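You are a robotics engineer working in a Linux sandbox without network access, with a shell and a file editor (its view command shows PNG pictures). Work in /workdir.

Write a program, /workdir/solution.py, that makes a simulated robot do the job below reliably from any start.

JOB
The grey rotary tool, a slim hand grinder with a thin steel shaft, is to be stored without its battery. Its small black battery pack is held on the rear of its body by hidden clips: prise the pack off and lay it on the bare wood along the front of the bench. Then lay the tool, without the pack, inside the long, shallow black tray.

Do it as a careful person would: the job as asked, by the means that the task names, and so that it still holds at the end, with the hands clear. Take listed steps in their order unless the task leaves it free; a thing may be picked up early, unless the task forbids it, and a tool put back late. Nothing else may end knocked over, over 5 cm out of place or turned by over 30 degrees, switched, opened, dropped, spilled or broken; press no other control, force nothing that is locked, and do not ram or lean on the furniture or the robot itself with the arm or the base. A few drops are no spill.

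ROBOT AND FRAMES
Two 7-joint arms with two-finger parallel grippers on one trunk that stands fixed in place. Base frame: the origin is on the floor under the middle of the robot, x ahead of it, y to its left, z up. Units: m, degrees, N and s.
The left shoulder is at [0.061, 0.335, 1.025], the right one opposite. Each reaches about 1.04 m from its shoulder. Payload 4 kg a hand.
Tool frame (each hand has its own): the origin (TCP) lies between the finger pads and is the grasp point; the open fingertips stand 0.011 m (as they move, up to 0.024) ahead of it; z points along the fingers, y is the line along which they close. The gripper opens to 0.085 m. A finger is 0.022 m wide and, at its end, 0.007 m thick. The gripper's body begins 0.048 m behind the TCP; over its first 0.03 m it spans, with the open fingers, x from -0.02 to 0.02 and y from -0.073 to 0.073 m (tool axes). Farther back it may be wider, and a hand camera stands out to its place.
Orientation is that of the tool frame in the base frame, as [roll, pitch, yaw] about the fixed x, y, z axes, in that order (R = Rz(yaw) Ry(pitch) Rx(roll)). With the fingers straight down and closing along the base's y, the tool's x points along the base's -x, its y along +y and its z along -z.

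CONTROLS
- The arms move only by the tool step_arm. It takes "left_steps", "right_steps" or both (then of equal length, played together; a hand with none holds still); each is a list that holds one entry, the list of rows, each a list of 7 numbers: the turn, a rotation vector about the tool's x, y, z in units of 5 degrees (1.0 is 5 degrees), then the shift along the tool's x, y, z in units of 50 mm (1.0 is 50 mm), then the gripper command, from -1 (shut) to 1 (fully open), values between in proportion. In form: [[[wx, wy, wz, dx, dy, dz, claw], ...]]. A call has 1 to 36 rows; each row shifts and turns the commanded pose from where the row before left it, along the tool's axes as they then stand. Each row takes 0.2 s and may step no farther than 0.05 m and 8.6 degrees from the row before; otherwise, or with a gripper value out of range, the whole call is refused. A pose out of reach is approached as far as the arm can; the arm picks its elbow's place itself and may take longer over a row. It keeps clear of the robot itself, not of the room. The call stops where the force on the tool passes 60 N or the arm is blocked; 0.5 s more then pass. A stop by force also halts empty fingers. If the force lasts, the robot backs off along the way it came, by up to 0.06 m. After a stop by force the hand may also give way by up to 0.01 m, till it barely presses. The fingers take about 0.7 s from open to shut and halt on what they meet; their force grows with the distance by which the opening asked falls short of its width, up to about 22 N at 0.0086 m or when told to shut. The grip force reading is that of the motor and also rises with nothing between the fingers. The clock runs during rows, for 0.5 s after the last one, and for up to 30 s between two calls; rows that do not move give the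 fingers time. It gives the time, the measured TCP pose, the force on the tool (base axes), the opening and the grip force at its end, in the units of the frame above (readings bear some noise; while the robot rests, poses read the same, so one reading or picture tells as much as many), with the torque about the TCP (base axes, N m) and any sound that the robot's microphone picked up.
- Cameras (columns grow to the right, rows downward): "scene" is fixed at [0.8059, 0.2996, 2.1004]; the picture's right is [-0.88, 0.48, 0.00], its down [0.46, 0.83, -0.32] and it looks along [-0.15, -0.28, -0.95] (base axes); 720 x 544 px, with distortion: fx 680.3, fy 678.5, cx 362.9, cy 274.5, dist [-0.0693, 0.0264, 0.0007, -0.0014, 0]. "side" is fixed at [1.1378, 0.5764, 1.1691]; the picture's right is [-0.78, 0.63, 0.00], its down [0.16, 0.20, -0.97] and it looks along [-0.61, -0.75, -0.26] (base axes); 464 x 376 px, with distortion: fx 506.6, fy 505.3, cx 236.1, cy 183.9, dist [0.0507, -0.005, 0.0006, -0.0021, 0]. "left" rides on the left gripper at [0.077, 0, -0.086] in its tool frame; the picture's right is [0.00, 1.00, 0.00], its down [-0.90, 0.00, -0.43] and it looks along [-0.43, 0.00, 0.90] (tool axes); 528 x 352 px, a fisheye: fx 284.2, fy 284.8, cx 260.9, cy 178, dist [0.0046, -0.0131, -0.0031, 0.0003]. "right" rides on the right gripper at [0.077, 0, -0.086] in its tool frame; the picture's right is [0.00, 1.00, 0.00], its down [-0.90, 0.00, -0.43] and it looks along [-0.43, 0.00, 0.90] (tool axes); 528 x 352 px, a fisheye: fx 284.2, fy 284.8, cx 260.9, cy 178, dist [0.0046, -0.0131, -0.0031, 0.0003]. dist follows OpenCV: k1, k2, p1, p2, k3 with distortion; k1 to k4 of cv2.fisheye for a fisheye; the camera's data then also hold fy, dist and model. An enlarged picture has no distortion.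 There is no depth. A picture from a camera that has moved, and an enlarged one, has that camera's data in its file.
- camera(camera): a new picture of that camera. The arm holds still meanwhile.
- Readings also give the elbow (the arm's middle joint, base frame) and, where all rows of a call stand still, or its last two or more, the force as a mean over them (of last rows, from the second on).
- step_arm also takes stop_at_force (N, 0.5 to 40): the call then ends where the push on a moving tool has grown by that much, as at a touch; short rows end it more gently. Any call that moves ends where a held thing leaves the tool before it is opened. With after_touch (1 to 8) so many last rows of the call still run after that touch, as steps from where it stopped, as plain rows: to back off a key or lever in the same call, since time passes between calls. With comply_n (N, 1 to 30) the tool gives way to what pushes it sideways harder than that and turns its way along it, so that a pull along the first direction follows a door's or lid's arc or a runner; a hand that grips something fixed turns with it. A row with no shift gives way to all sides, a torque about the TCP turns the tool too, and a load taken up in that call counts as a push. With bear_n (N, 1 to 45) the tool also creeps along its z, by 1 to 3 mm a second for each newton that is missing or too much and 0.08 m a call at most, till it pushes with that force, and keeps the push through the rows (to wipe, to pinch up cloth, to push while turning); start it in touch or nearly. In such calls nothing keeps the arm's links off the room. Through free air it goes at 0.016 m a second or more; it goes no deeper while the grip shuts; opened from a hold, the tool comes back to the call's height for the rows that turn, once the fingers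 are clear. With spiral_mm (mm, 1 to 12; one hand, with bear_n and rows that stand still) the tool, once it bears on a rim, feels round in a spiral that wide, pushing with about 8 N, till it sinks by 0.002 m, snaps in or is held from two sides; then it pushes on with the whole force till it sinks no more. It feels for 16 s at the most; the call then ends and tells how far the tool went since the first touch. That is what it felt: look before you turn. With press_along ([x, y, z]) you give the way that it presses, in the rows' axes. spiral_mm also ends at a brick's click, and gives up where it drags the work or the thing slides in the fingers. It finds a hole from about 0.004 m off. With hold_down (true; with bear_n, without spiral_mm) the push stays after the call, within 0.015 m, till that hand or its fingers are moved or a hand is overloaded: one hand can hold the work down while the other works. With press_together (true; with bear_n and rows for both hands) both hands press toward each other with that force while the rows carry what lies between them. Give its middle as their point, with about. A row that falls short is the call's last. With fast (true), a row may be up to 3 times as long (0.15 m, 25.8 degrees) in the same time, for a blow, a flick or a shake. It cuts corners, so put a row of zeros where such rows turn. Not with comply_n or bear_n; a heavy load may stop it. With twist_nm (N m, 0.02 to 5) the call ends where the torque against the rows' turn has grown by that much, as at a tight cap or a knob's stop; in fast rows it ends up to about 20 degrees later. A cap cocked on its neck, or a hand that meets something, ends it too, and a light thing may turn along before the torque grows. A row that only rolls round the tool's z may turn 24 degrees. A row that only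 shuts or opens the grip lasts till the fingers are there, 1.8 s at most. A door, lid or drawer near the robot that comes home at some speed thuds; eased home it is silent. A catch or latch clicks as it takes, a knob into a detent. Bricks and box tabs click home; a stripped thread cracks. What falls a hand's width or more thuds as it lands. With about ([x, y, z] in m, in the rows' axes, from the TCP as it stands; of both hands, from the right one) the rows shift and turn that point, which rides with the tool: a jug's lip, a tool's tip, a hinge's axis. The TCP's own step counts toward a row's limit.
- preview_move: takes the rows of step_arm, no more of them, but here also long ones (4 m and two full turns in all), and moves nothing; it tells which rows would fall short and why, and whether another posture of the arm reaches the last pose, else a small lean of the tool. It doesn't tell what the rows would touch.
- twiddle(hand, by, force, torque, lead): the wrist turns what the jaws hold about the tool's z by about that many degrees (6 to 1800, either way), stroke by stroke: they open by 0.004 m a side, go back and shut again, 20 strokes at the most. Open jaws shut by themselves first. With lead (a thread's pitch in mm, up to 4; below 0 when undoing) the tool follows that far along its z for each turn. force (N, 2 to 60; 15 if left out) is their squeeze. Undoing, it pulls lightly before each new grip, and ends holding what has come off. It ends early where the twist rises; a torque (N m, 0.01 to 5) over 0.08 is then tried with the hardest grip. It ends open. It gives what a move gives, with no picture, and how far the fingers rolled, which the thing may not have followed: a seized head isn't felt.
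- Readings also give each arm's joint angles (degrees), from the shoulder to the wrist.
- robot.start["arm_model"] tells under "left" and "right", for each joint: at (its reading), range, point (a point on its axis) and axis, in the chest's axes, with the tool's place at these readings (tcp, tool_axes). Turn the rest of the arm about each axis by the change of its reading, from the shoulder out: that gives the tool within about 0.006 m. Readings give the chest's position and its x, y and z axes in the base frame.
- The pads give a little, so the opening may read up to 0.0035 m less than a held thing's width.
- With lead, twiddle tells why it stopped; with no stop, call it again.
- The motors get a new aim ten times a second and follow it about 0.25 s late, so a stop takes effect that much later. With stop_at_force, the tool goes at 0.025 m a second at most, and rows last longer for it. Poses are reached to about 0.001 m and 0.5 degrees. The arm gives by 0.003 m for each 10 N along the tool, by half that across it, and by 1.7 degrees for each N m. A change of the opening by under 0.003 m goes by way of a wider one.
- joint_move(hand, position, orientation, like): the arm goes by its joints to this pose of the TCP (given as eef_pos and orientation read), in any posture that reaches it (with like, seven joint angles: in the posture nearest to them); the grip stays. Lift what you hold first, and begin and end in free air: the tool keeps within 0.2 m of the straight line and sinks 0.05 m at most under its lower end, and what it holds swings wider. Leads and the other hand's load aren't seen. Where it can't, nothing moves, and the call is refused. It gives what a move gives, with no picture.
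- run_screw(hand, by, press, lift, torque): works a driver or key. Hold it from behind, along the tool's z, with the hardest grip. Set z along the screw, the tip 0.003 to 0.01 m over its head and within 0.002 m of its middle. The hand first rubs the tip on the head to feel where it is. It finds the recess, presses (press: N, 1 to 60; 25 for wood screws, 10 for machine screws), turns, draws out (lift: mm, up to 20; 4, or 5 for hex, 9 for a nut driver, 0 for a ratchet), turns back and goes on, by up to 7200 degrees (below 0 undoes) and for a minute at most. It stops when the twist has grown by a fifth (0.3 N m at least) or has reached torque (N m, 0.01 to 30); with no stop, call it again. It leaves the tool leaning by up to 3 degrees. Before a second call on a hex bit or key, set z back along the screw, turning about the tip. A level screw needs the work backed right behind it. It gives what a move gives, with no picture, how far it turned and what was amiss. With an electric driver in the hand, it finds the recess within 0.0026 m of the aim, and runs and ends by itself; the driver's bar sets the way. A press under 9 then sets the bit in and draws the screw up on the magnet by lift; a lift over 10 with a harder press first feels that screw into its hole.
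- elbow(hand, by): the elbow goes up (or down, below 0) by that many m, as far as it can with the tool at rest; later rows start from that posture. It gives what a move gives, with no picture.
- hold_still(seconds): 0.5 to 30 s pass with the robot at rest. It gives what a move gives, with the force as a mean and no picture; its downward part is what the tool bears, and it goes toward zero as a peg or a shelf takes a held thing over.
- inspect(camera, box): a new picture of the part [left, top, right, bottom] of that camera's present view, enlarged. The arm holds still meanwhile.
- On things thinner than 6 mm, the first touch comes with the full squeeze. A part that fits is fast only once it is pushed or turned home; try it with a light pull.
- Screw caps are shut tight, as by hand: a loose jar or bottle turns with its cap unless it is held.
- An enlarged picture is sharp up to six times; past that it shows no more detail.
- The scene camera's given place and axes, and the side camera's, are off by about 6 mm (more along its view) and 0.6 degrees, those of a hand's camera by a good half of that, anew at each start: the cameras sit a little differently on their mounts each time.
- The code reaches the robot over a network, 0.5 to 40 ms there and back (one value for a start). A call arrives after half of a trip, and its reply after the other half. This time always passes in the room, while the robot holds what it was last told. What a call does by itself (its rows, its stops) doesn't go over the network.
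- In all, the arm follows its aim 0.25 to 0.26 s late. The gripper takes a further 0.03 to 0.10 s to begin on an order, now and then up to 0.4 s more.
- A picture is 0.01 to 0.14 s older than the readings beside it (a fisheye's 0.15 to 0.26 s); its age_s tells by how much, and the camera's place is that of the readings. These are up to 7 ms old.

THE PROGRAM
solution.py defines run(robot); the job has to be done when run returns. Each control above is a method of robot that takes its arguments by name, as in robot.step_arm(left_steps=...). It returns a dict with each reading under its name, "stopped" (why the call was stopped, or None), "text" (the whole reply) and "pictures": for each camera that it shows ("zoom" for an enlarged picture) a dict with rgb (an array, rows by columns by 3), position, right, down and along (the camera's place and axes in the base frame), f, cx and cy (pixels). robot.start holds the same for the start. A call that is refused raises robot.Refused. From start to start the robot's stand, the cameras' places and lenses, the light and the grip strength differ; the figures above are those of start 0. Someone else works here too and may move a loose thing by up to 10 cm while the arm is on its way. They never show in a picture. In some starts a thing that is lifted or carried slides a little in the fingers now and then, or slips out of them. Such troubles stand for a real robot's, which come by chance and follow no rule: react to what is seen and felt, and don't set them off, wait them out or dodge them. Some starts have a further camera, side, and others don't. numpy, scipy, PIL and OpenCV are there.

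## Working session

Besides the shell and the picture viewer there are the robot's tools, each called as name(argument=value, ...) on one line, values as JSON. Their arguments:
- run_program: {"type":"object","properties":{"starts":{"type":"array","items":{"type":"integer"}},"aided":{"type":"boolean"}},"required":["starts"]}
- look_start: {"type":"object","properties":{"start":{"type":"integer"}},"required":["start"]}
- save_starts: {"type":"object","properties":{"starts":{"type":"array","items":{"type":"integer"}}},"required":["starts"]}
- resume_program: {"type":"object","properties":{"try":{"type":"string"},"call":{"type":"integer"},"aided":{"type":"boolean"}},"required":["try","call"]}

Start 0 reads:
time: 0.0
left_eef_pos: [0.4469, 0.1079, 1.0778]
left_orientation: [-180.0, 0.0, 180.0]
left_wrist_force: [-0.3, 0.9, 1.3]
left_ft_torque: [-0.01, 0.02, 0.03]
left_grip_width: 0.085
left_grasp_force: 0.0
left_joint angles: [11.9, 20.7, -26.6, 77.4, 9.2, 84.0, 142.0]
left_elbow: [0.2024, 0.3069, 1.4226]
right_eef_pos: [0.4068, -0.2141, 1.1373]
right_orientation: [180.0, 0.0, -180.0]
right_wrist_force: [-1.0, 0.5, -0.2]
right_ft_torque: [0.01, 0.03, -0.01]
right_grip_width: 0.0854
right_grasp_force: 0.1
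right_joint angles: [-31.8, 16.7, -68.2, 80.7, 15.5, 92.8, 145.2]
right_elbow: [0.1538, -0.3961, 1.4283]
chest position: [-0.0001, -0.0001, 1.0249]
chest axes: [[1.0, -0.0002, 0.0], [0.0002, 1.0, 0.0], [0.0, 0.0, 1.0]]
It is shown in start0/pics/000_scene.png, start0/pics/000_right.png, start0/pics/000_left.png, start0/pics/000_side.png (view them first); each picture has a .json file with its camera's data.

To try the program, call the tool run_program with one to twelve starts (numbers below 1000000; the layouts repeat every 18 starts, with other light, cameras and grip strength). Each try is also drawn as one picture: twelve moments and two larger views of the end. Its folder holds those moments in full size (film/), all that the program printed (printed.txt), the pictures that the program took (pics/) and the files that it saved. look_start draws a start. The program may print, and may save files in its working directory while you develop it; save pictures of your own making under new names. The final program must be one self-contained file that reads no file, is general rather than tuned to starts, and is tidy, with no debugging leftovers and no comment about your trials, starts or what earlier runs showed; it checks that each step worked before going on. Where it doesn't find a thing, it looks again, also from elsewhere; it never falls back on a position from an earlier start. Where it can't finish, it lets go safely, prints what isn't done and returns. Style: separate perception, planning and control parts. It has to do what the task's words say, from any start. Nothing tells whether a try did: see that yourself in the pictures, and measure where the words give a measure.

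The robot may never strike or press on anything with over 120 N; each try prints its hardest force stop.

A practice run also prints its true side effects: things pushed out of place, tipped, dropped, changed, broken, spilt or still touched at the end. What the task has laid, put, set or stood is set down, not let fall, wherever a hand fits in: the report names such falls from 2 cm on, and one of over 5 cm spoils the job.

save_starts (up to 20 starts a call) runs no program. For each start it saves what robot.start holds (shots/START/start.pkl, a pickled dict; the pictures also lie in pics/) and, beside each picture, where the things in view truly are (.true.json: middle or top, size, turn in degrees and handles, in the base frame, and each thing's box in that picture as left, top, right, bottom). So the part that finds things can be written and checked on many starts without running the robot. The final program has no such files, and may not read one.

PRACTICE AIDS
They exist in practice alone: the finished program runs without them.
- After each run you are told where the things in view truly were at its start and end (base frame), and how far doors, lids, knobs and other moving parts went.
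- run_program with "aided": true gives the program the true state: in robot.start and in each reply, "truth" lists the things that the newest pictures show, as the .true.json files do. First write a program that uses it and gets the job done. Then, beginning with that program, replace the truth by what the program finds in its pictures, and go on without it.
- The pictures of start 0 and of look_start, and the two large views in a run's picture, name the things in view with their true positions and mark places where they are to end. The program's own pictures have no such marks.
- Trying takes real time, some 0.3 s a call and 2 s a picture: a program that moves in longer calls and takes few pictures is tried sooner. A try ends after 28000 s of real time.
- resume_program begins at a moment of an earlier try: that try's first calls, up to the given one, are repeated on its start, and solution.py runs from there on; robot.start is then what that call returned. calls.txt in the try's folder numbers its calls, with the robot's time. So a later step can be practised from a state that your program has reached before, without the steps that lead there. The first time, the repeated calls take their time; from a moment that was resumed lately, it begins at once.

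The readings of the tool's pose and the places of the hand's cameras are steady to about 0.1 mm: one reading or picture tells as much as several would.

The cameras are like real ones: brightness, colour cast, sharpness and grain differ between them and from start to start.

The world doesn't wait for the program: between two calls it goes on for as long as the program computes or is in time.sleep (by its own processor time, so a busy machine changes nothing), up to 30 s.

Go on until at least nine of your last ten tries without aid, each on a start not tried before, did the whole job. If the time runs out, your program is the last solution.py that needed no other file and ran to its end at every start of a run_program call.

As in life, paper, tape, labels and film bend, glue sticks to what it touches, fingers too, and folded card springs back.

```bash
cd /workdir; ls -la . start0 start0/pics; cat start0/pics/*.json; nproc; free -g; python3 -c "import cv2, numpy, scipy, sys; print(cv2.__version__, numpy.__version__, scipy.__version__, sys.version)"
```

```text
.:
total 16
drwxr-xr-x  4 agent agent 4096 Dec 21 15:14 .
drwxr-xr-x 22 root  root  4096 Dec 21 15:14 ..
drwxr-xr-x  2 agent agent 4096 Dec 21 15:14 pics
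drwxr-xr-x  3 agent agent 4096 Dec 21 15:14 start0

start0:
total 12
drwxr-xr-x 3 agent agent 4096 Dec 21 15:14 .
drwxr-xr-x 4 agent agent 4096 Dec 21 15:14 ..
drwxr-xr-x 2 agent agent 4096 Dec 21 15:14 pics

start0/pics:
total 1136
drwxr-xr-x 2 agent agent   4096 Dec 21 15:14 .
drwxr-xr-x 3 agent agent   4096 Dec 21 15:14 ..
-rw-r--r-- 1 agent agent    268 Jan  1  1970 000_left.json
-rw-r--r-- 1 agent agent 209829 Jan  1  1970 000_left.png
-rw-r--r-- 1 agent agent    272 Jan  1  1970 000_right.json
-rw-r--r-- 1 agent agent 206723 Jan  1  1970 000_right.png
-rw-r--r-- 1 agent agent    276 Jan  1  1970 000_scene.json
-rw-r--r-- 1 agent agent 501668 Jan  1  1970 000_scene.png
-rw-r--r-- 1 agent agent    275 Jan  1  1970 000_side.json
-rw-r--r-- 1 agent agent 209771 Jan  1  1970 000_side.png
{"position": [0.3696, 0.1078, 1.1633], "right": [0.0003, 1.0, 0.0001], "down": [0.9033, -0.0004, 0.429], "along": [0.429, -0.0, -0.9033], "f": 284.2, "cx": 260.9, "cy": 178.0, "fy": 284.8, "dist": [0.0046, -0.0131, -0.0031, 0.0003], "model": "fisheye", "age_s": 0.174}{"position": [0.3298, -0.2144, 1.2234], "right": [0.0008, 1.0, 0.0004], "down": [0.903, -0.0009, 0.4296], "along": [0.4296, -0.0001, -0.903], "f": 284.2, "cx": 260.9, "cy": 178.0, "fy": 284.8, "dist": [0.0046, -0.0131, -0.0031, 0.0003], "model": "fisheye", "age_s": 0.249}{"position": [0.8059, 0.2996, 2.1004], "right": [-0.8768, 0.4808, 0.0], "down": [0.4557, 0.831, -0.3189], "along": [-0.1533, -0.2796, -0.9478], "f": 680.3, "cx": 362.9, "cy": 274.5, "fy": 678.5, "dist": [-0.0693, 0.0264, 0.0007, -0.0014, 0], "model": "radial", "age_s": 0.064}{"position": [1.1378, 0.5764, 1.1691], "right": [-0.7756, 0.6312, 0.0], "down": [0.1632, 0.2005, -0.966], "along": [-0.6097, -0.7493, -0.2585], "f": 506.6, "cx": 236.1, "cy": 183.9, "fy":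 505.3, "dist": [0.0507, -0.005, 0.0006, -0.0021, 0], "model": "radial", "age_s": 0.063}2
               total        used        free      shared  buff/cache   available
Mem:               3           0           3           0           0           3
Swap:              0           0           0
4.12.0 2.3.5 1.16.1 3.13.15 (main, Aug  5 2026, 12:25:43) [GCC 15.3.0]
```

View /workdir/start0/pics/000_scene.png

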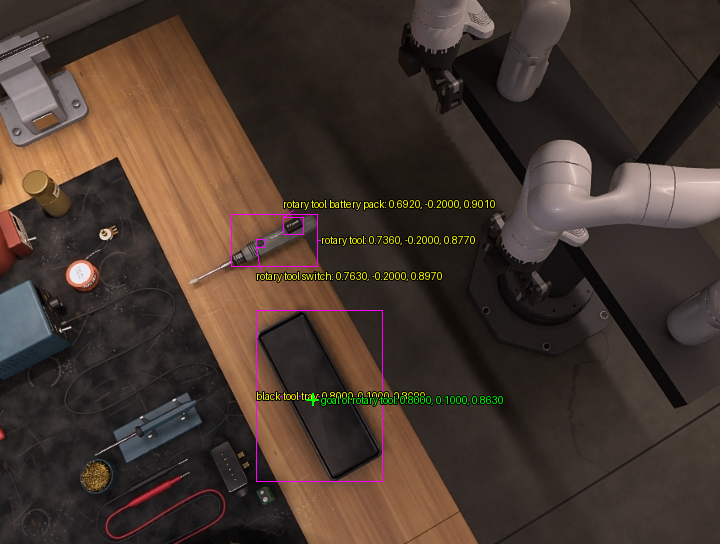

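View /workdir/start0/pics/000_right.png

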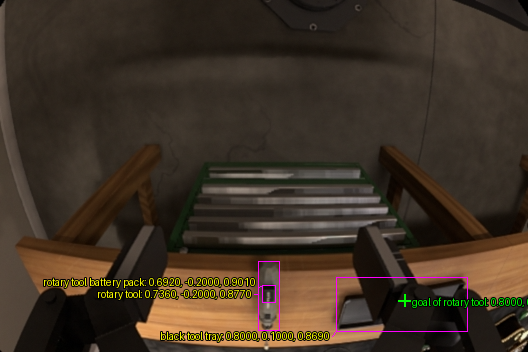

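View /workdir/start0/pics/000_left.png

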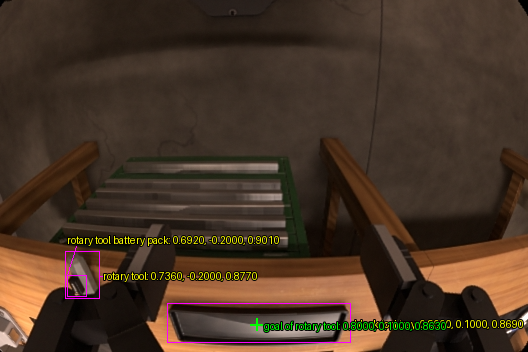

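View /workdir/start0/pics/000_side.png

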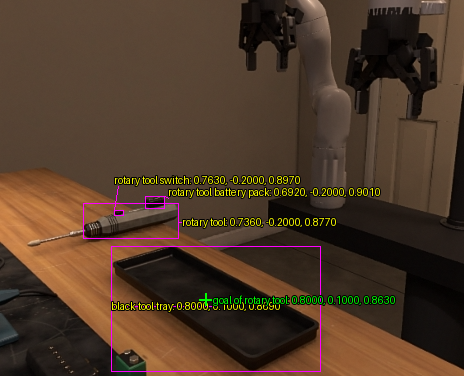

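save_starts(starts=[0,1,2,3,4,5,6,7,8,9,10,11,12,13,14,15,16,17])

```text
shots/0: start.pkl, pics/000_scene.true.json, pics/000_right.true.json, pics/000_left.true.json, pics/000_side.true.json
shots/1: start.pkl, pics/000_scene.true.json, pics/000_right.true.json, pics/000_left.true.json, pics/000_side.true.json
shots/2: start.pkl, pics/000_scene.true.json, pics/000_right.true.json, pics/000_left.true.json, pics/000_side.true.json
shots/3: start.pkl, pics/000_scene.true.json, pics/000_right.true.json, pics/000_left.true.json, pics/000_side.true.json
shots/4: start.pkl, pics/000_scene.true.json, pics/000_right.true.json, pics/000_left.true.json, pics/000_side.true.json
shots/5: start.pkl, pics/000_scene.true.json, pics/000_right.true.json, pics/000_left.true.json, pics/000_side.true.json
shots/6: start.pkl, pics/000_scene.true.json, pics/000_right.true.json, pics/000_left.true.json, pics/000_side.true.json
shots/7: start.pkl, pics/000_scene.true.json, pics/000_right.true.json, pics/000_left.true.json, pics/000_side.true.json
shots/8: start.pkl, pics/000_scene.true.json, pics/000_right.true.json, pics/000_left.true.json, pics/000_side.true.json
shots/9: start.pkl, pics/000_scene.true.json, pics/000_right.true.json, pics/000_left.true.json, pics/000_side.true.json
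shots/10: start.pkl, pics/000_scene.true.json, pics/000_right.true.json, pics/000_left.true.json, pics/000_side.true.json
shots/11: start.pkl, pics/000_scene.true.json, pics/000_right.true.json, pics/000_left.true.json, pics/000_side.true.json
shots/12: start.pkl, pics/000_scene.true.json, pics/000_right.true.json, pics/000_left.true.json, pics/000_side.true.json
shots/13: start.pkl, pics/000_scene.true.json, pics/000_right.true.json, pics/000_left.true.json, pics/000_side.true.json
shots/14: start.pkl, pics/000_scene.true.json, pics/000_right.true.json, pics/000_left.true.json, pics/000_side.true.json
shots/15: start.pkl, pics/000_scene.true.json, pics/000_right.true.json, pics/000_left.true.json, pics/000_side.true.json
shots/16: start.pkl, pics/000_scene.true.json, pics/000_right.true.json, pics/000_left.true.json, pics/000_side.true.json
shots/17: start.pkl, pics/000_scene.true.json, pics/000_right.true.json, pics/000_left.true.json, pics/000_side.true.json
```

```bash
cd /workdir; ls shots/0 shots/0/pics shots/1/pics; cat shots/0/pics/000_scene.true.json; echo; python3 -c "
import pickle, numpy as np
d=pickle.load(open('shots/0/start.pkl','rb'))
for k,v in d.items():
    if k=='pictures':
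        for c,p in v.items(): print(c,{a:(b.shape if isinstance(b,np.ndarray) and b.ndim==3 else b) for a,b in p.items()})
    else: print(k,':',v)
"
```

```text
shots/0:
pics
start.pkl

shots/0/pics:
000_left.json
000_left.png
000_left.true.json
000_right.json
000_right.png
000_right.true.json
000_scene.json
000_scene.png
000_scene.true.json
000_side.json
000_side.png
000_side.true.json

shots/1/pics:
000_left.json
000_left.png
000_left.true.json
000_right.json
000_right.png
000_right.true.json
000_scene.json
000_scene.png
000_scene.true.json
000_side.json
000_side.png
000_side.true.json
{"time_s": 0.0, "things": [{"name": "rotary tool", "centre": [0.736, -0.2, 0.877], "size": [0.178, 0.034, 0.034], "yaw": 180.0, "tilt": 0, "foot_top_z": [0.86, 0.894], "box": [231, 214, 317, 266]}, {"name": "bench front strip", "top": [0.805, 0.4, 0.86], "size": [2.3, 0.24], "yaw": -90.0}, {"name": "black tool tray", "top": [0.8, 0.1, 0.863], "size": [0.28, 0.084], "yaw": -90.0}, {"name": "rotary tool battery pack", "centre": [0.692, -0.2, 0.901], "size": [0.032, 0.02, 0.014], "yaw": 180.0, "tilt": 0, "foot_top_z": [0.894, 0.908], "box": [283, 217, 303, 234]}, {"name": "black tool tray", "centre": [0.8, 0.1, 0.869], "size": [0.3, 0.1, 0.018], "yaw": -90.0, "tilt": 0, "foot_top_z": [0.86, 0.878], "box": [256, 310, 382, 481]}, {"name": "rotary tool switch", "centre": [0.763, -0.2, 0.897], "handles": [[0.763, -0.2, 0.897]], "moves": "slides", "axis": [-1.0, 0.0, 0.0], "now": 0.0, "shut_open": [0.0, 0.012], "box": [256, 239, 264, 247]}]}
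stopped : None
text : time: 0.0
left_eef_pos: [0.4469, 0.1079, 1.0778]
left_orientation: [-180.0, 0.0, 180.0]
left_wrist_force: [-0.3, 0.9, 1.3]
left_ft_torque: [-0.01, 0.02, 0.03]
left_grip_width: 0.085
left_grasp_force: 0.0
left_joint angles: [11.9, 20.7, -26.6, 77.4, 9.2, 84.0, 142.0]
left_elbow: [0.2024, 0.3069, 1.4226]
right_eef_pos: [0.4068, -0.2141, 1.1373]
right_orientation: [180.0, 0.0, -180.0]
right_wrist_force: [-1.0, 0.5, -0.2]
right_ft_torque: [0.01, 0.03, -0.01]
right_grip_width: 0.0854
right_grasp_force: 0.1
right_joint angles: [-31.8, 16.7, -68.2, 80.7, 15.5, 92.8, 145.2]
right_elbow: [0.1538, -0.3961, 1.4283]
chest position: [-0.0001, -0.0001, 1.0249]
chest axes: [[1.0, -0.0002, 0.0], [0.0002, 1.0, 0.0], [0.0, 0.0, 1.0]]
time : 0.0
left_eef_pos : [0.4469, 0.1079, 1.0778]
left_orientation : [-180.0, 0.0, 180.0]
left_wrist_force : [-0.3, 0.9, 1.3]
left_ft_torque : [-0.01, 0.02, 0.03]
left_grip_width : 0.085
left_grasp_force : 0.0
left_joint angles : [11.9, 20.7, -26.6, 77.4, 9.2, 84.0, 142.0]
left_elbow : [0.2024, 0.3069, 1.4226]
right_eef_pos : [0.4068, -0.2141, 1.1373]
right_orientation : [180.0, 0.0, -180.0]
right_wrist_force : [-1.0, 0.5, -0.2]
right_ft_torque : [0.01, 0.03, -0.01]
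right_grip_width : 0.0854
right_grasp_force : 0.1
right_joint angles : [-31.8, 16.7, -68.2, 80.7, 15.5, 92.8, 145.2]
right_elbow : [0.1538, -0.3961, 1.4283]
chest position : [-0.0001, -0.0001, 1.0249]
chest axes : [[1.0, -0.0002, 0.0], [0.0002, 1.0, 0.0], [0.0, 0.0, 1.0]]
scene {'position': array([0.8059, 0.2996, 2.1004]), 'right': array([-0.8768,  0.4808,  0.    ]), 'down': array([ 0.4557,  0.831 , -0.3189]), 'along': array([-0.1533, -0.2796, -0.9478]), 'f': 680.3, 'cx': 362.9, 'cy': 274.5, 'fy': 678.5, 'dist': array([-0.0693,  0.0264,  0.0007, -0.0014,  0.    ]), 'model': 'radial', 'age_s': 0.064, 'rgb': (544, 720, 3)}
right {'position': array([ 0.3298, -0.2144,  1.2234]), 'right': array([8.e-04, 1.e+00, 4.e-04]), 'down': array([ 9.030e-01, -9.000e-04,  4.296e-01]), 'along': array([ 4.296e-01, -1.000e-04, -9.030e-01]), 'f': 284.2, 'cx': 260.9, 'cy': 178.0, 'fy': 284.8, 'dist': array([ 0.0046, -0.0131, -0.0031,  0.0003]), 'model': 'fisheye', 'age_s': 0.249, 'rgb': (352, 528, 3)}
left {'position': array([0.3696, 0.1078, 1.1633]), 'right': array([3.e-04, 1.e+00, 1.e-04]), 'down': array([ 9.033e-01, -4.000e-04,  4.290e-01]), 'along': array([ 0.429 , -0.    , -0.9033]), 'f': 284.2, 'cx': 260.9, 'cy': 178.0, 'fy': 284.8, 'dist': array([ 0.0046, -0.0131, -0.0031,  0.0003]), 'model': 'fisheye', 'age_s': 0.174, 'rgb': (352, 528, 3)}
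side {'position': array([1.1378, 0.5764, 1.1691]), 'right': array([-0.7756,  0.6312,  0.    ]), 'down': array([ 0.1632,  0.2005, -0.966 ]), 'along': array([-0.6097, -0.7493, -0.2585]), 'f': 506.6, 'cx': 236.1, 'cy': 183.9, 'fy': 505.3, 'dist': array([ 0.0507, -0.005 ,  0.0006, -0.0021,  0.    ]), 'model': 'radial', 'age_s': 0.063, 'rgb': (376, 464, 3)}
arm_model : {'left': {'at': [11.9, 20.74, -26.59, 77.41, 9.17, 83.96, 142.05], 'range': [[-175.0, 175.0], [-126.0, 126.0], [-175.0, 175.0], [2.0, 145.0], [-175.0, 175.0], [-117.0, 117.0], [-175.0, 175.0]], 'point': [[0.06, 0.33, -0.1284], [0.0611, 0.3353, 0.0], [0.1353, 0.3261, 0.1968], [0.2044, 0.3057, 0.3945], [0.364, 0.1732, 0.3736], [0.447, 0.1083, 0.3625], [0.4469, 0.1081, 0.195]], 'axis': [[0.0, 0.0, -1.0], [0.2062, 0.9785, 0.0], [0.3465, -0.073, 0.9352], [0.5941, 0.7887, -0.1585], [0.7841, -0.6117, -0.1051], [0.6151, 0.7884, 0.0], [0.0, 0.0, -1.0]], 'slides': [False, False, False, False, False, False, False], 'tcp': [0.4469, 0.1081, 0.053], 'tool_axes': [[-1.0, 0.0001, 0.0], [0.0001, 1.0, 0.0], [0.0, 0.0, -1.0]]}, 'right': {'at': [-31.75, 16.68, -68.23, 80.69, 15.48, 92.84, 145.16], 'range': [[-175.0, 175.0], [-126.0, 126.0], [-175.0, 175.0], [2.0, 145.0], [-175.0, 175.0], [-117.0, 117.0], [-175.0, 175.0]], 'point': [[0.06, -0.33, -0.1284], [0.0572, -0.3346, 0.0], [0.1052, -0.3718, 0.2015], [0.153, -0.3986, 0.4047], [0.3203, -0.2747, 0.4168], [0.407, -0.2142, 0.4221], [0.407, -0.214, 0.2547]], 'axis': [[0.0, 0.0, 1.0], [0.5263, 0.8503, 0.0], [-0.2441, 0.1511, -0.9579], [-0.5612, 0.7836, 0.2666], [-0.8199, -0.5703, -0.0498], [-0.571, 0.821, -0.0001], [-0.0002, -0.0001, 1.0]], 'slides': [False, False, False, False, False, False, False], 'tcp': [0.407, -0.214, 0.1126], 'tool_axes': [[-1.0, 0.0003, -0.0002], [0.0003, 1.0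, 0.0001], [0.0002, 0.0001, -1.0]]}}
```

```bash
cd /workdir; python3 -c "
import pickle, json, numpy as np
for s in range(18):
    d=pickle.load(open(f'shots/{s}/start.pkl','rb'))
    t=json.load(open(f'shots/{s}/pics/000_scene.true.json'))
    print('---',s,list(d['pictures']), d['left_eef_pos'], d['right_eef_pos'], d['left_orientation'],d['right_orientation'], d['chest position'], 'cam',d['pictures']['scene']['position'], d['pictures']['scene']['f'], d['pictures']['scene']['rgb'].shape)
    for th in t['things']:
        print('   ',th['name'],th.get('centre',th.get('top')),th.get('size'),th.get('yaw'),th.get('axis',''),th.get('now',''))
"
python3 -c "
from PIL import Image
import pickle
for k in range(3):
    W=Image.new('RGB',(720*3,544*2))
    for i in range(6):
        d=pickle.load(open(f'shots/{k*6+i}/start.pkl','rb'))
        W.paste(Image.fromarray(d['pictures']['scene']['rgb']),((i%3)*720,(i//3)*544))
    W.save(f'/tmp/m{k}.png')
"
```

```text
--- 0 ['scene', 'right', 'left', 'side'] [0.4469, 0.1079, 1.0778] [0.4068, -0.2141, 1.1373] [-180.0, 0.0, 180.0] [180.0, 0.0, -180.0] [-0.0001, -0.0001, 1.0249] cam [0.8059 0.2996 2.1004] 680.3 (544, 720, 3)
    rotary tool [0.736, -0.2, 0.877] [0.178, 0.034, 0.034] 180.0  
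    bench front strip [0.805, 0.4, 0.86] [2.3, 0.24] -90.0  
    black tool tray [0.8, 0.1, 0.863] [0.28, 0.084] -90.0  
    rotary tool battery pack [0.692, -0.2, 0.901] [0.032, 0.02, 0.014] 180.0  
    black tool tray [0.8, 0.1, 0.869] [0.3, 0.1, 0.018] -90.0  
    rotary tool switch [0.763, -0.2, 0.897] None None [-1.0, 0.0, 0.0] 0.0
--- 1 ['scene', 'right', 'left', 'side'] [0.4418, 0.1274, 1.0888] [0.4673, -0.2778, 1.0972] [180.0, 0.0, 180.0] [-180.0, 0.1, 180.0] [-0.0, 0.0001, 1.0249] cam [ 0.687  -0.0292  1.8161] 680.3 (544, 720, 3)
    rotary tool [0.736, -0.15, 0.877] [0.178, 0.034, 0.034] 180.0  
    bench front strip [0.805, 0.45, 0.86] [2.3, 0.24] -90.0  
    black tool tray [0.8, 0.15, 0.863] [0.28, 0.084] -90.0  
    rotary tool battery pack [0.692, -0.15, 0.901] [0.032, 0.02, 0.014] 180.0  
    rotary tool switch [0.763, -0.15, 0.897] None None [-1.0, 0.0, 0.0] 0.0
    black tool tray [0.8, 0.15, 0.869] [0.3, 0.1, 0.018] -90.0  
--- 2 ['scene', 'right', 'left', 'side'] [0.3647, 0.0922, 1.1539] [0.4271, -0.1705, 1.0868] [-180.0, 0.0, -180.0] [-180.0, 0.0, 180.0] [-0.0002, 0.0001, 1.0248] cam [ 0.5947 -0.054   1.7903] 570.7 (544, 720, 3)
    rotary tool [0.686, -0.15, 0.877] [0.178, 0.034, 0.034] 180.0  
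    bench front strip [0.755, 0.45, 0.86] [2.3, 0.24] -90.0  
    black tool tray [0.75, 0.15, 0.863] [0.28, 0.084] -90.0  
    rotary tool battery pack [0.642, -0.15, 0.901] [0.032, 0.02, 0.014] 180.0  
    rotary tool switch [0.713, -0.15, 0.897] None None [-1.0, 0.0, 0.0] 0.0
    rotary tool spindle [0.815, -0.15, 0.877] None None [-1.0, 0.0, 0.0] 0.0
--- 3 ['scene', 'right', 'left', 'side'] [0.4461, 0.1114, 1.0954] [0.4159, -0.1964, 1.1] [180.0, 0.0, -180.0] [180.0, 0.0, 180.0] [-0.0001, -0.0, 1.0249] cam [0.5309 0.0297 1.7933] 680.3 (544, 720, 3)
    rotary tool [0.736, -0.2, 0.877] [0.178, 0.034, 0.034] 180.0  
    bench front strip [0.805, 0.4, 0.86] [2.3, 0.24] -90.0  
    black tool tray [0.8, 0.1, 0.863] [0.28, 0.084] -90.0  
    rotary tool battery pack [0.692, -0.2, 0.901] [0.032, 0.02, 0.014] 180.0  
    rotary tool switch [0.763, -0.2, 0.897] None None [-1.0, 0.0, 0.0] 0.0
    black tool tray [0.8, 0.1, 0.869] [0.3, 0.1, 0.018] -90.0  
--- 4 ['scene', 'right', 'left', 'side'] [0.3567, 0.1196, 1.1795] [0.299, -0.5859, 1.1774] [180.0, 0.0, -180.0] [-180.0, 0.0, 180.0] [0.0001, 0.0001, 1.0247] cam [ 0.8475 -0.234   1.9637] 554.9 (544, 720, 3)
    rotary tool [0.736, -0.15, 0.877] [0.178, 0.034, 0.034] 180.0  
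    bench front strip [0.805, 0.45, 0.86] [2.3, 0.24] -90.0  
    black tool tray [0.8, 0.15, 0.863] [0.28, 0.084] -90.0  
--- 5 ['scene', 'right', 'left', 'side'] [0.4398, 0.1343, 1.1299] [0.4257, -0.1741, 1.0774] [180.0, 0.0, -180.0] [-180.0, 0.0, -180.0] [0.0001, 0.0001, 1.0248] cam [0.6613 0.1946 1.7659] 582.5 (544, 720, 3)
    rotary tool [0.686, -0.15, 0.877] [0.178, 0.034, 0.034] 180.0  
    bench front strip [0.755, 0.45, 0.86] [2.3, 0.24] -90.0  
    black tool tray [0.75, 0.15, 0.863] [0.28, 0.084] -90.0  
    rotary tool battery pack [0.642, -0.15, 0.901] [0.032, 0.02, 0.014] 180.0  
    rotary tool switch [0.713, -0.15, 0.897] None None [-1.0, 0.0, 0.0] 0.0
    black tool tray [0.75, 0.15, 0.869] [0.3, 0.1, 0.018] -90.0  
    rotary tool spindle [0.815, -0.15, 0.877] None None [-1.0, 0.0, 0.0] 0.0
--- 6 ['scene', 'right', 'left', 'side'] [0.4378, 0.1401, 1.0909] [0.3951, -0.2357, 1.1287] [-180.0, 0.0, -180.0] [180.0, 0.1, -180.0] [0.0001, 0.0001, 1.0248] cam [ 0.7023 -0.0863  1.8004] 646.5 (544, 720, 3)
    rotary tool [0.736, -0.2, 0.877] [0.178, 0.034, 0.034] 180.0  
    bench front strip [0.805, 0.4, 0.86] [2.3, 0.24] -90.0  
    black tool tray [0.8, 0.1, 0.863] [0.28, 0.084] -90.0  
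    rotary tool battery pack [0.692, -0.2, 0.901] [0.032, 0.02, 0.014] 180.0  
    black tool tray [0.8, 0.1, 0.869] [0.3, 0.1, 0.018] -90.0  
    rotary tool switch [0.763, -0.2, 0.897] None None [-1.0, 0.0, 0.0] 0.0
--- 7 ['scene', 'right', 'left', 'side'] [0.3583, 0.1144, 1.149] [0.3457, -0.1482, 1.1693] [-180.0, 0.0, -180.0] [-180.0, 0.0, 180.0] [0.0, -0.0001, 1.0247] cam [0.9038 0.0854 1.7628] 548.5 (544, 720, 3)
    rotary tool [0.736, -0.15, 0.877] [0.178, 0.034, 0.034] 180.0  
    bench front strip [0.805, 0.45, 0.86] [2.3, 0.24] -90.0  
    black tool tray [0.8, 0.15, 0.863] [0.28, 0.084] -90.0  
    rotary tool battery pack [0.692, -0.15, 0.901] [0.032, 0.02, 0.014] 180.0  
--- 8 ['scene', 'right', 'left', 'side'] [0.4278, 0.1682, 1.129] [0.4104, -0.2073, 1.1141] [180.0, 0.0, 180.0] [179.9, 0.1, 180.0] [-0.0001, -0.0001, 1.0248] cam [ 0.7939 -0.0265  1.7686] 680.3 (544, 720, 3)
    rotary tool [0.686, -0.15, 0.877] [0.178, 0.034, 0.034] 180.0  
    bench front strip [0.755, 0.45, 0.86] [2.3, 0.24] -90.0  
    black tool tray [0.75, 0.15, 0.863] [0.28, 0.084] -90.0  
    rotary tool battery pack [0.642, -0.15, 0.901] [0.032, 0.02, 0.014] 180.0  
    rotary tool switch [0.713, -0.15, 0.897] None None [-1.0, 0.0, 0.0] 0.0
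    black tool tray [0.75, 0.15, 0.869] [0.3, 0.1, 0.018] -90.0  
--- 9 ['scene', 'right', 'left', 'side'] [0.4394, 0.1357, 1.1384] [0.465, -0.2814, 1.1002] [180.0, 0.0, 180.0] [-180.0, 0.1, -180.0] [0.0, 0.0001, 1.0248] cam [ 0.7116 -0.102   1.8097] 615.4 (544, 720, 3)
    rotary tool [0.736, -0.15, 0.877] [0.178, 0.034, 0.034] 180.0  
    bench front strip [0.805, 0.45, 0.86] [2.3, 0.24] -90.0  
    black tool tray [0.8, 0.15, 0.863] [0.28, 0.084] -90.0  
    rotary tool battery pack [0.692, -0.15, 0.901] [0.032, 0.02, 0.014] 180.0  
    rotary tool switch [0.763, -0.15, 0.897] None None [-1.0, 0.0, 0.0] 0.0
--- 10 ['scene', 'right', 'left', 'side'] [0.4431, 0.1226, 1.0703] [0.4092, -0.2096, 1.1536] [180.0, 0.0, -180.0] [179.9, 0.1, 180.0] [0.0001, -0.0002, 1.0249] cam [0.7283 0.2806 1.7611] 507.8 (544, 720, 3)
    rotary tool [0.686, -0.15, 0.877] [0.178, 0.034, 0.034] 180.0  
    bench front strip [0.755, 0.45, 0.86] [2.3, 0.24] -90.0  
    black tool tray [0.75, 0.15, 0.863] [0.28, 0.084] -90.0  
    rotary tool battery pack [0.642, -0.15, 0.901] [0.032, 0.02, 0.014] 180.0  
    black tool tray [0.75, 0.15, 0.869] [0.3, 0.1, 0.018] -90.0  
    rotary tool switch [0.713, -0.15, 0.897] None None [-1.0, 0.0, 0.0] 0.0
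--- 11 ['scene', 'right', 'left', 'side'] [0.4351, 0.1487, 1.1176] [0.2961, -0.5877, 1.1569] [-180.0, 0.0, -180.0] [180.0, 0.0, -180.0] [0.0001, -0.0, 1.0249] cam [ 0.7931 -0.1624  1.9585] 613.0 (544, 720, 3)
    rotary tool [0.686, -0.15, 0.877] [0.178, 0.034, 0.034] 180.0  
    bench front strip [0.755, 0.45, 0.86] [2.3, 0.24] -90.0  
    black tool tray [0.75, 0.15, 0.863] [0.28, 0.084] -90.0  
    black tool tray [0.75, 0.15, 0.869] [0.3, 0.1, 0.018] -90.0  
    rotary tool battery pack [0.642, -0.15, 0.901] [0.032, 0.02, 0.014] 180.0  
--- 12 ['scene', 'right', 'left', 'side'] [0.4257, 0.1742, 1.0759] [0.3886, -0.2461, 1.1175] [180.0, 0.0, -180.0] [180.0, 0.1, 179.9] [-0.0002, 0.0, 1.0248] cam [ 0.7927 -0.0827  1.7848] 680.3 (544, 720, 3)
    rotary tool [0.686, -0.15, 0.877] [0.178, 0.034, 0.034] 180.0  
    bench front strip [0.755, 0.45, 0.86] [2.3, 0.24] -90.0  
    black tool tray [0.75, 0.15, 0.863] [0.28, 0.084] -90.0  
    rotary tool battery pack [0.642, -0.15, 0.901] [0.032, 0.02, 0.014] 180.0  
    black tool tray [0.75, 0.15, 0.869] [0.3, 0.1, 0.018] -90.0  
    rotary tool switch [0.713, -0.15, 0.897] None None [-1.0, 0.0, 0.0] 0.0
--- 13 ['scene', 'right', 'left', 'side'] [0.4462, 0.1105, 1.1042] [0.4255, -0.1747, 1.1462] [180.0, 0.0, -180.0] [180.0, 0.0, -180.0] [-0.0, -0.0002, 1.0247] cam [0.8774 0.1616 1.7335] 579.0 (544, 720, 3)
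    rotary tool [0.686, -0.15, 0.877] [0.178, 0.034, 0.034] 180.0  
    bench front strip [0.755, 0.45, 0.86] [2.3, 0.24] -90.0  
    black tool tray [0.75, 0.15, 0.863] [0.28, 0.084] -90.0  
    rotary tool battery pack [0.642, -0.15, 0.901] [0.032, 0.02, 0.014] 180.0  
    rotary tool switch [0.713, -0.15, 0.897] None None [-1.0, 0.0, 0.0] 0.0
    black tool tray [0.75, 0.15, 0.869] [0.3, 0.1, 0.018] -90.0  
--- 14 ['scene', 'right', 'left', 'side'] [0.4419, 0.1274, 1.1013] [0.3959, -0.2332, 1.1394] [180.0, 0.0, 180.0] [-180.0, 0.0, -180.0] [0.0001, -0.0001, 1.0248] cam [0.5088 0.0368 1.8129] 666.9 (544, 720, 3)
    rotary tool [0.686, -0.15, 0.877] [0.178, 0.034, 0.034] 180.0  
    bench front strip [0.755, 0.45, 0.86] [2.3, 0.24] -90.0  
    black tool tray [0.75, 0.15, 0.863] [0.28, 0.084] -90.0  
    rotary tool battery pack [0.642, -0.15, 0.901] [0.032, 0.02, 0.014] 180.0  
    black tool tray [0.75, 0.15, 0.869] [0.3, 0.1, 0.018] -90.0  
    rotary tool switch [0.713, -0.15, 0.897] None None [-1.0, 0.0, 0.0] 0.0
--- 15 ['scene', 'right', 'left', 'side'] [0.4228, 0.1805, 1.1364] [0.398, -0.2304, 1.1289] [-180.0, 0.0, 180.0] [-180.0, 0.1, 180.0] [0.0001, 0.0002, 1.0247] cam [0.8531 0.1801 1.7539] 561.1 (544, 720, 3)
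    rotary tool [0.686, -0.15, 0.877] [0.178, 0.034, 0.034] 180.0  
    bench front strip [0.755, 0.45, 0.86] [2.3, 0.24] -90.0  
    black tool tray [0.75, 0.15, 0.863] [0.28, 0.084] -90.0  
    rotary tool battery pack [0.642, -0.15, 0.901] [0.032, 0.02, 0.014] 180.0  
    rotary tool switch [0.713, -0.15, 0.897] None None [-1.0, 0.0, 0.0] 0.0
    black tool tray [0.75, 0.15, 0.869] [0.3, 0.1, 0.018] -90.0  
--- 16 ['scene', 'right', 'left', 'side'] [0.3447, 0.1506, 1.1739] [0.4195, -0.1883, 1.1484] [180.0, 0.0, 180.0] [180.0, 0.0, 180.0] [0.0, 0.0001, 1.0249] cam [0.6614 0.1027 1.7917] 532.0 (544, 720, 3)
    rotary tool [0.686, -0.15, 0.877] [0.178, 0.034, 0.034] 180.0  
    bench front strip [0.755, 0.45, 0.86] [2.3, 0.24] -90.0  
    black tool tray [0.75, 0.15, 0.863] [0.28, 0.084] -90.0  
    rotary tool battery pack [0.642, -0.15, 0.901] [0.032, 0.02, 0.014] 180.0  
    rotary tool switch [0.713, -0.15, 0.897] None None [-1.0, 0.0, 0.0] 0.0
--- 17 ['scene', 'right', 'left', 'side'] [0.3614, 0.1041, 1.1791] [0.415, -0.198, 1.1461] [-180.0, 0.0, -180.0] [180.0, 0.0, -180.0] [-0.0, -0.0001, 1.0249] cam [ 0.6312 -0.082   1.778 ] 595.2 (544, 720, 3)
    rotary tool [0.686, -0.15, 0.877] [0.178, 0.034, 0.034] 180.0  
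    bench front strip [0.755, 0.45, 0.86] [2.3, 0.24] -90.0  
    black tool tray [0.75, 0.15, 0.863] [0.28, 0.084] -90.0  
    rotary tool battery pack [0.642, -0.15, 0.901] [0.032, 0.02, 0.014] 180.0  
    rotary tool switch [0.713, -0.15, 0.897] None None [-1.0, 0.0, 0.0] 0.0
```

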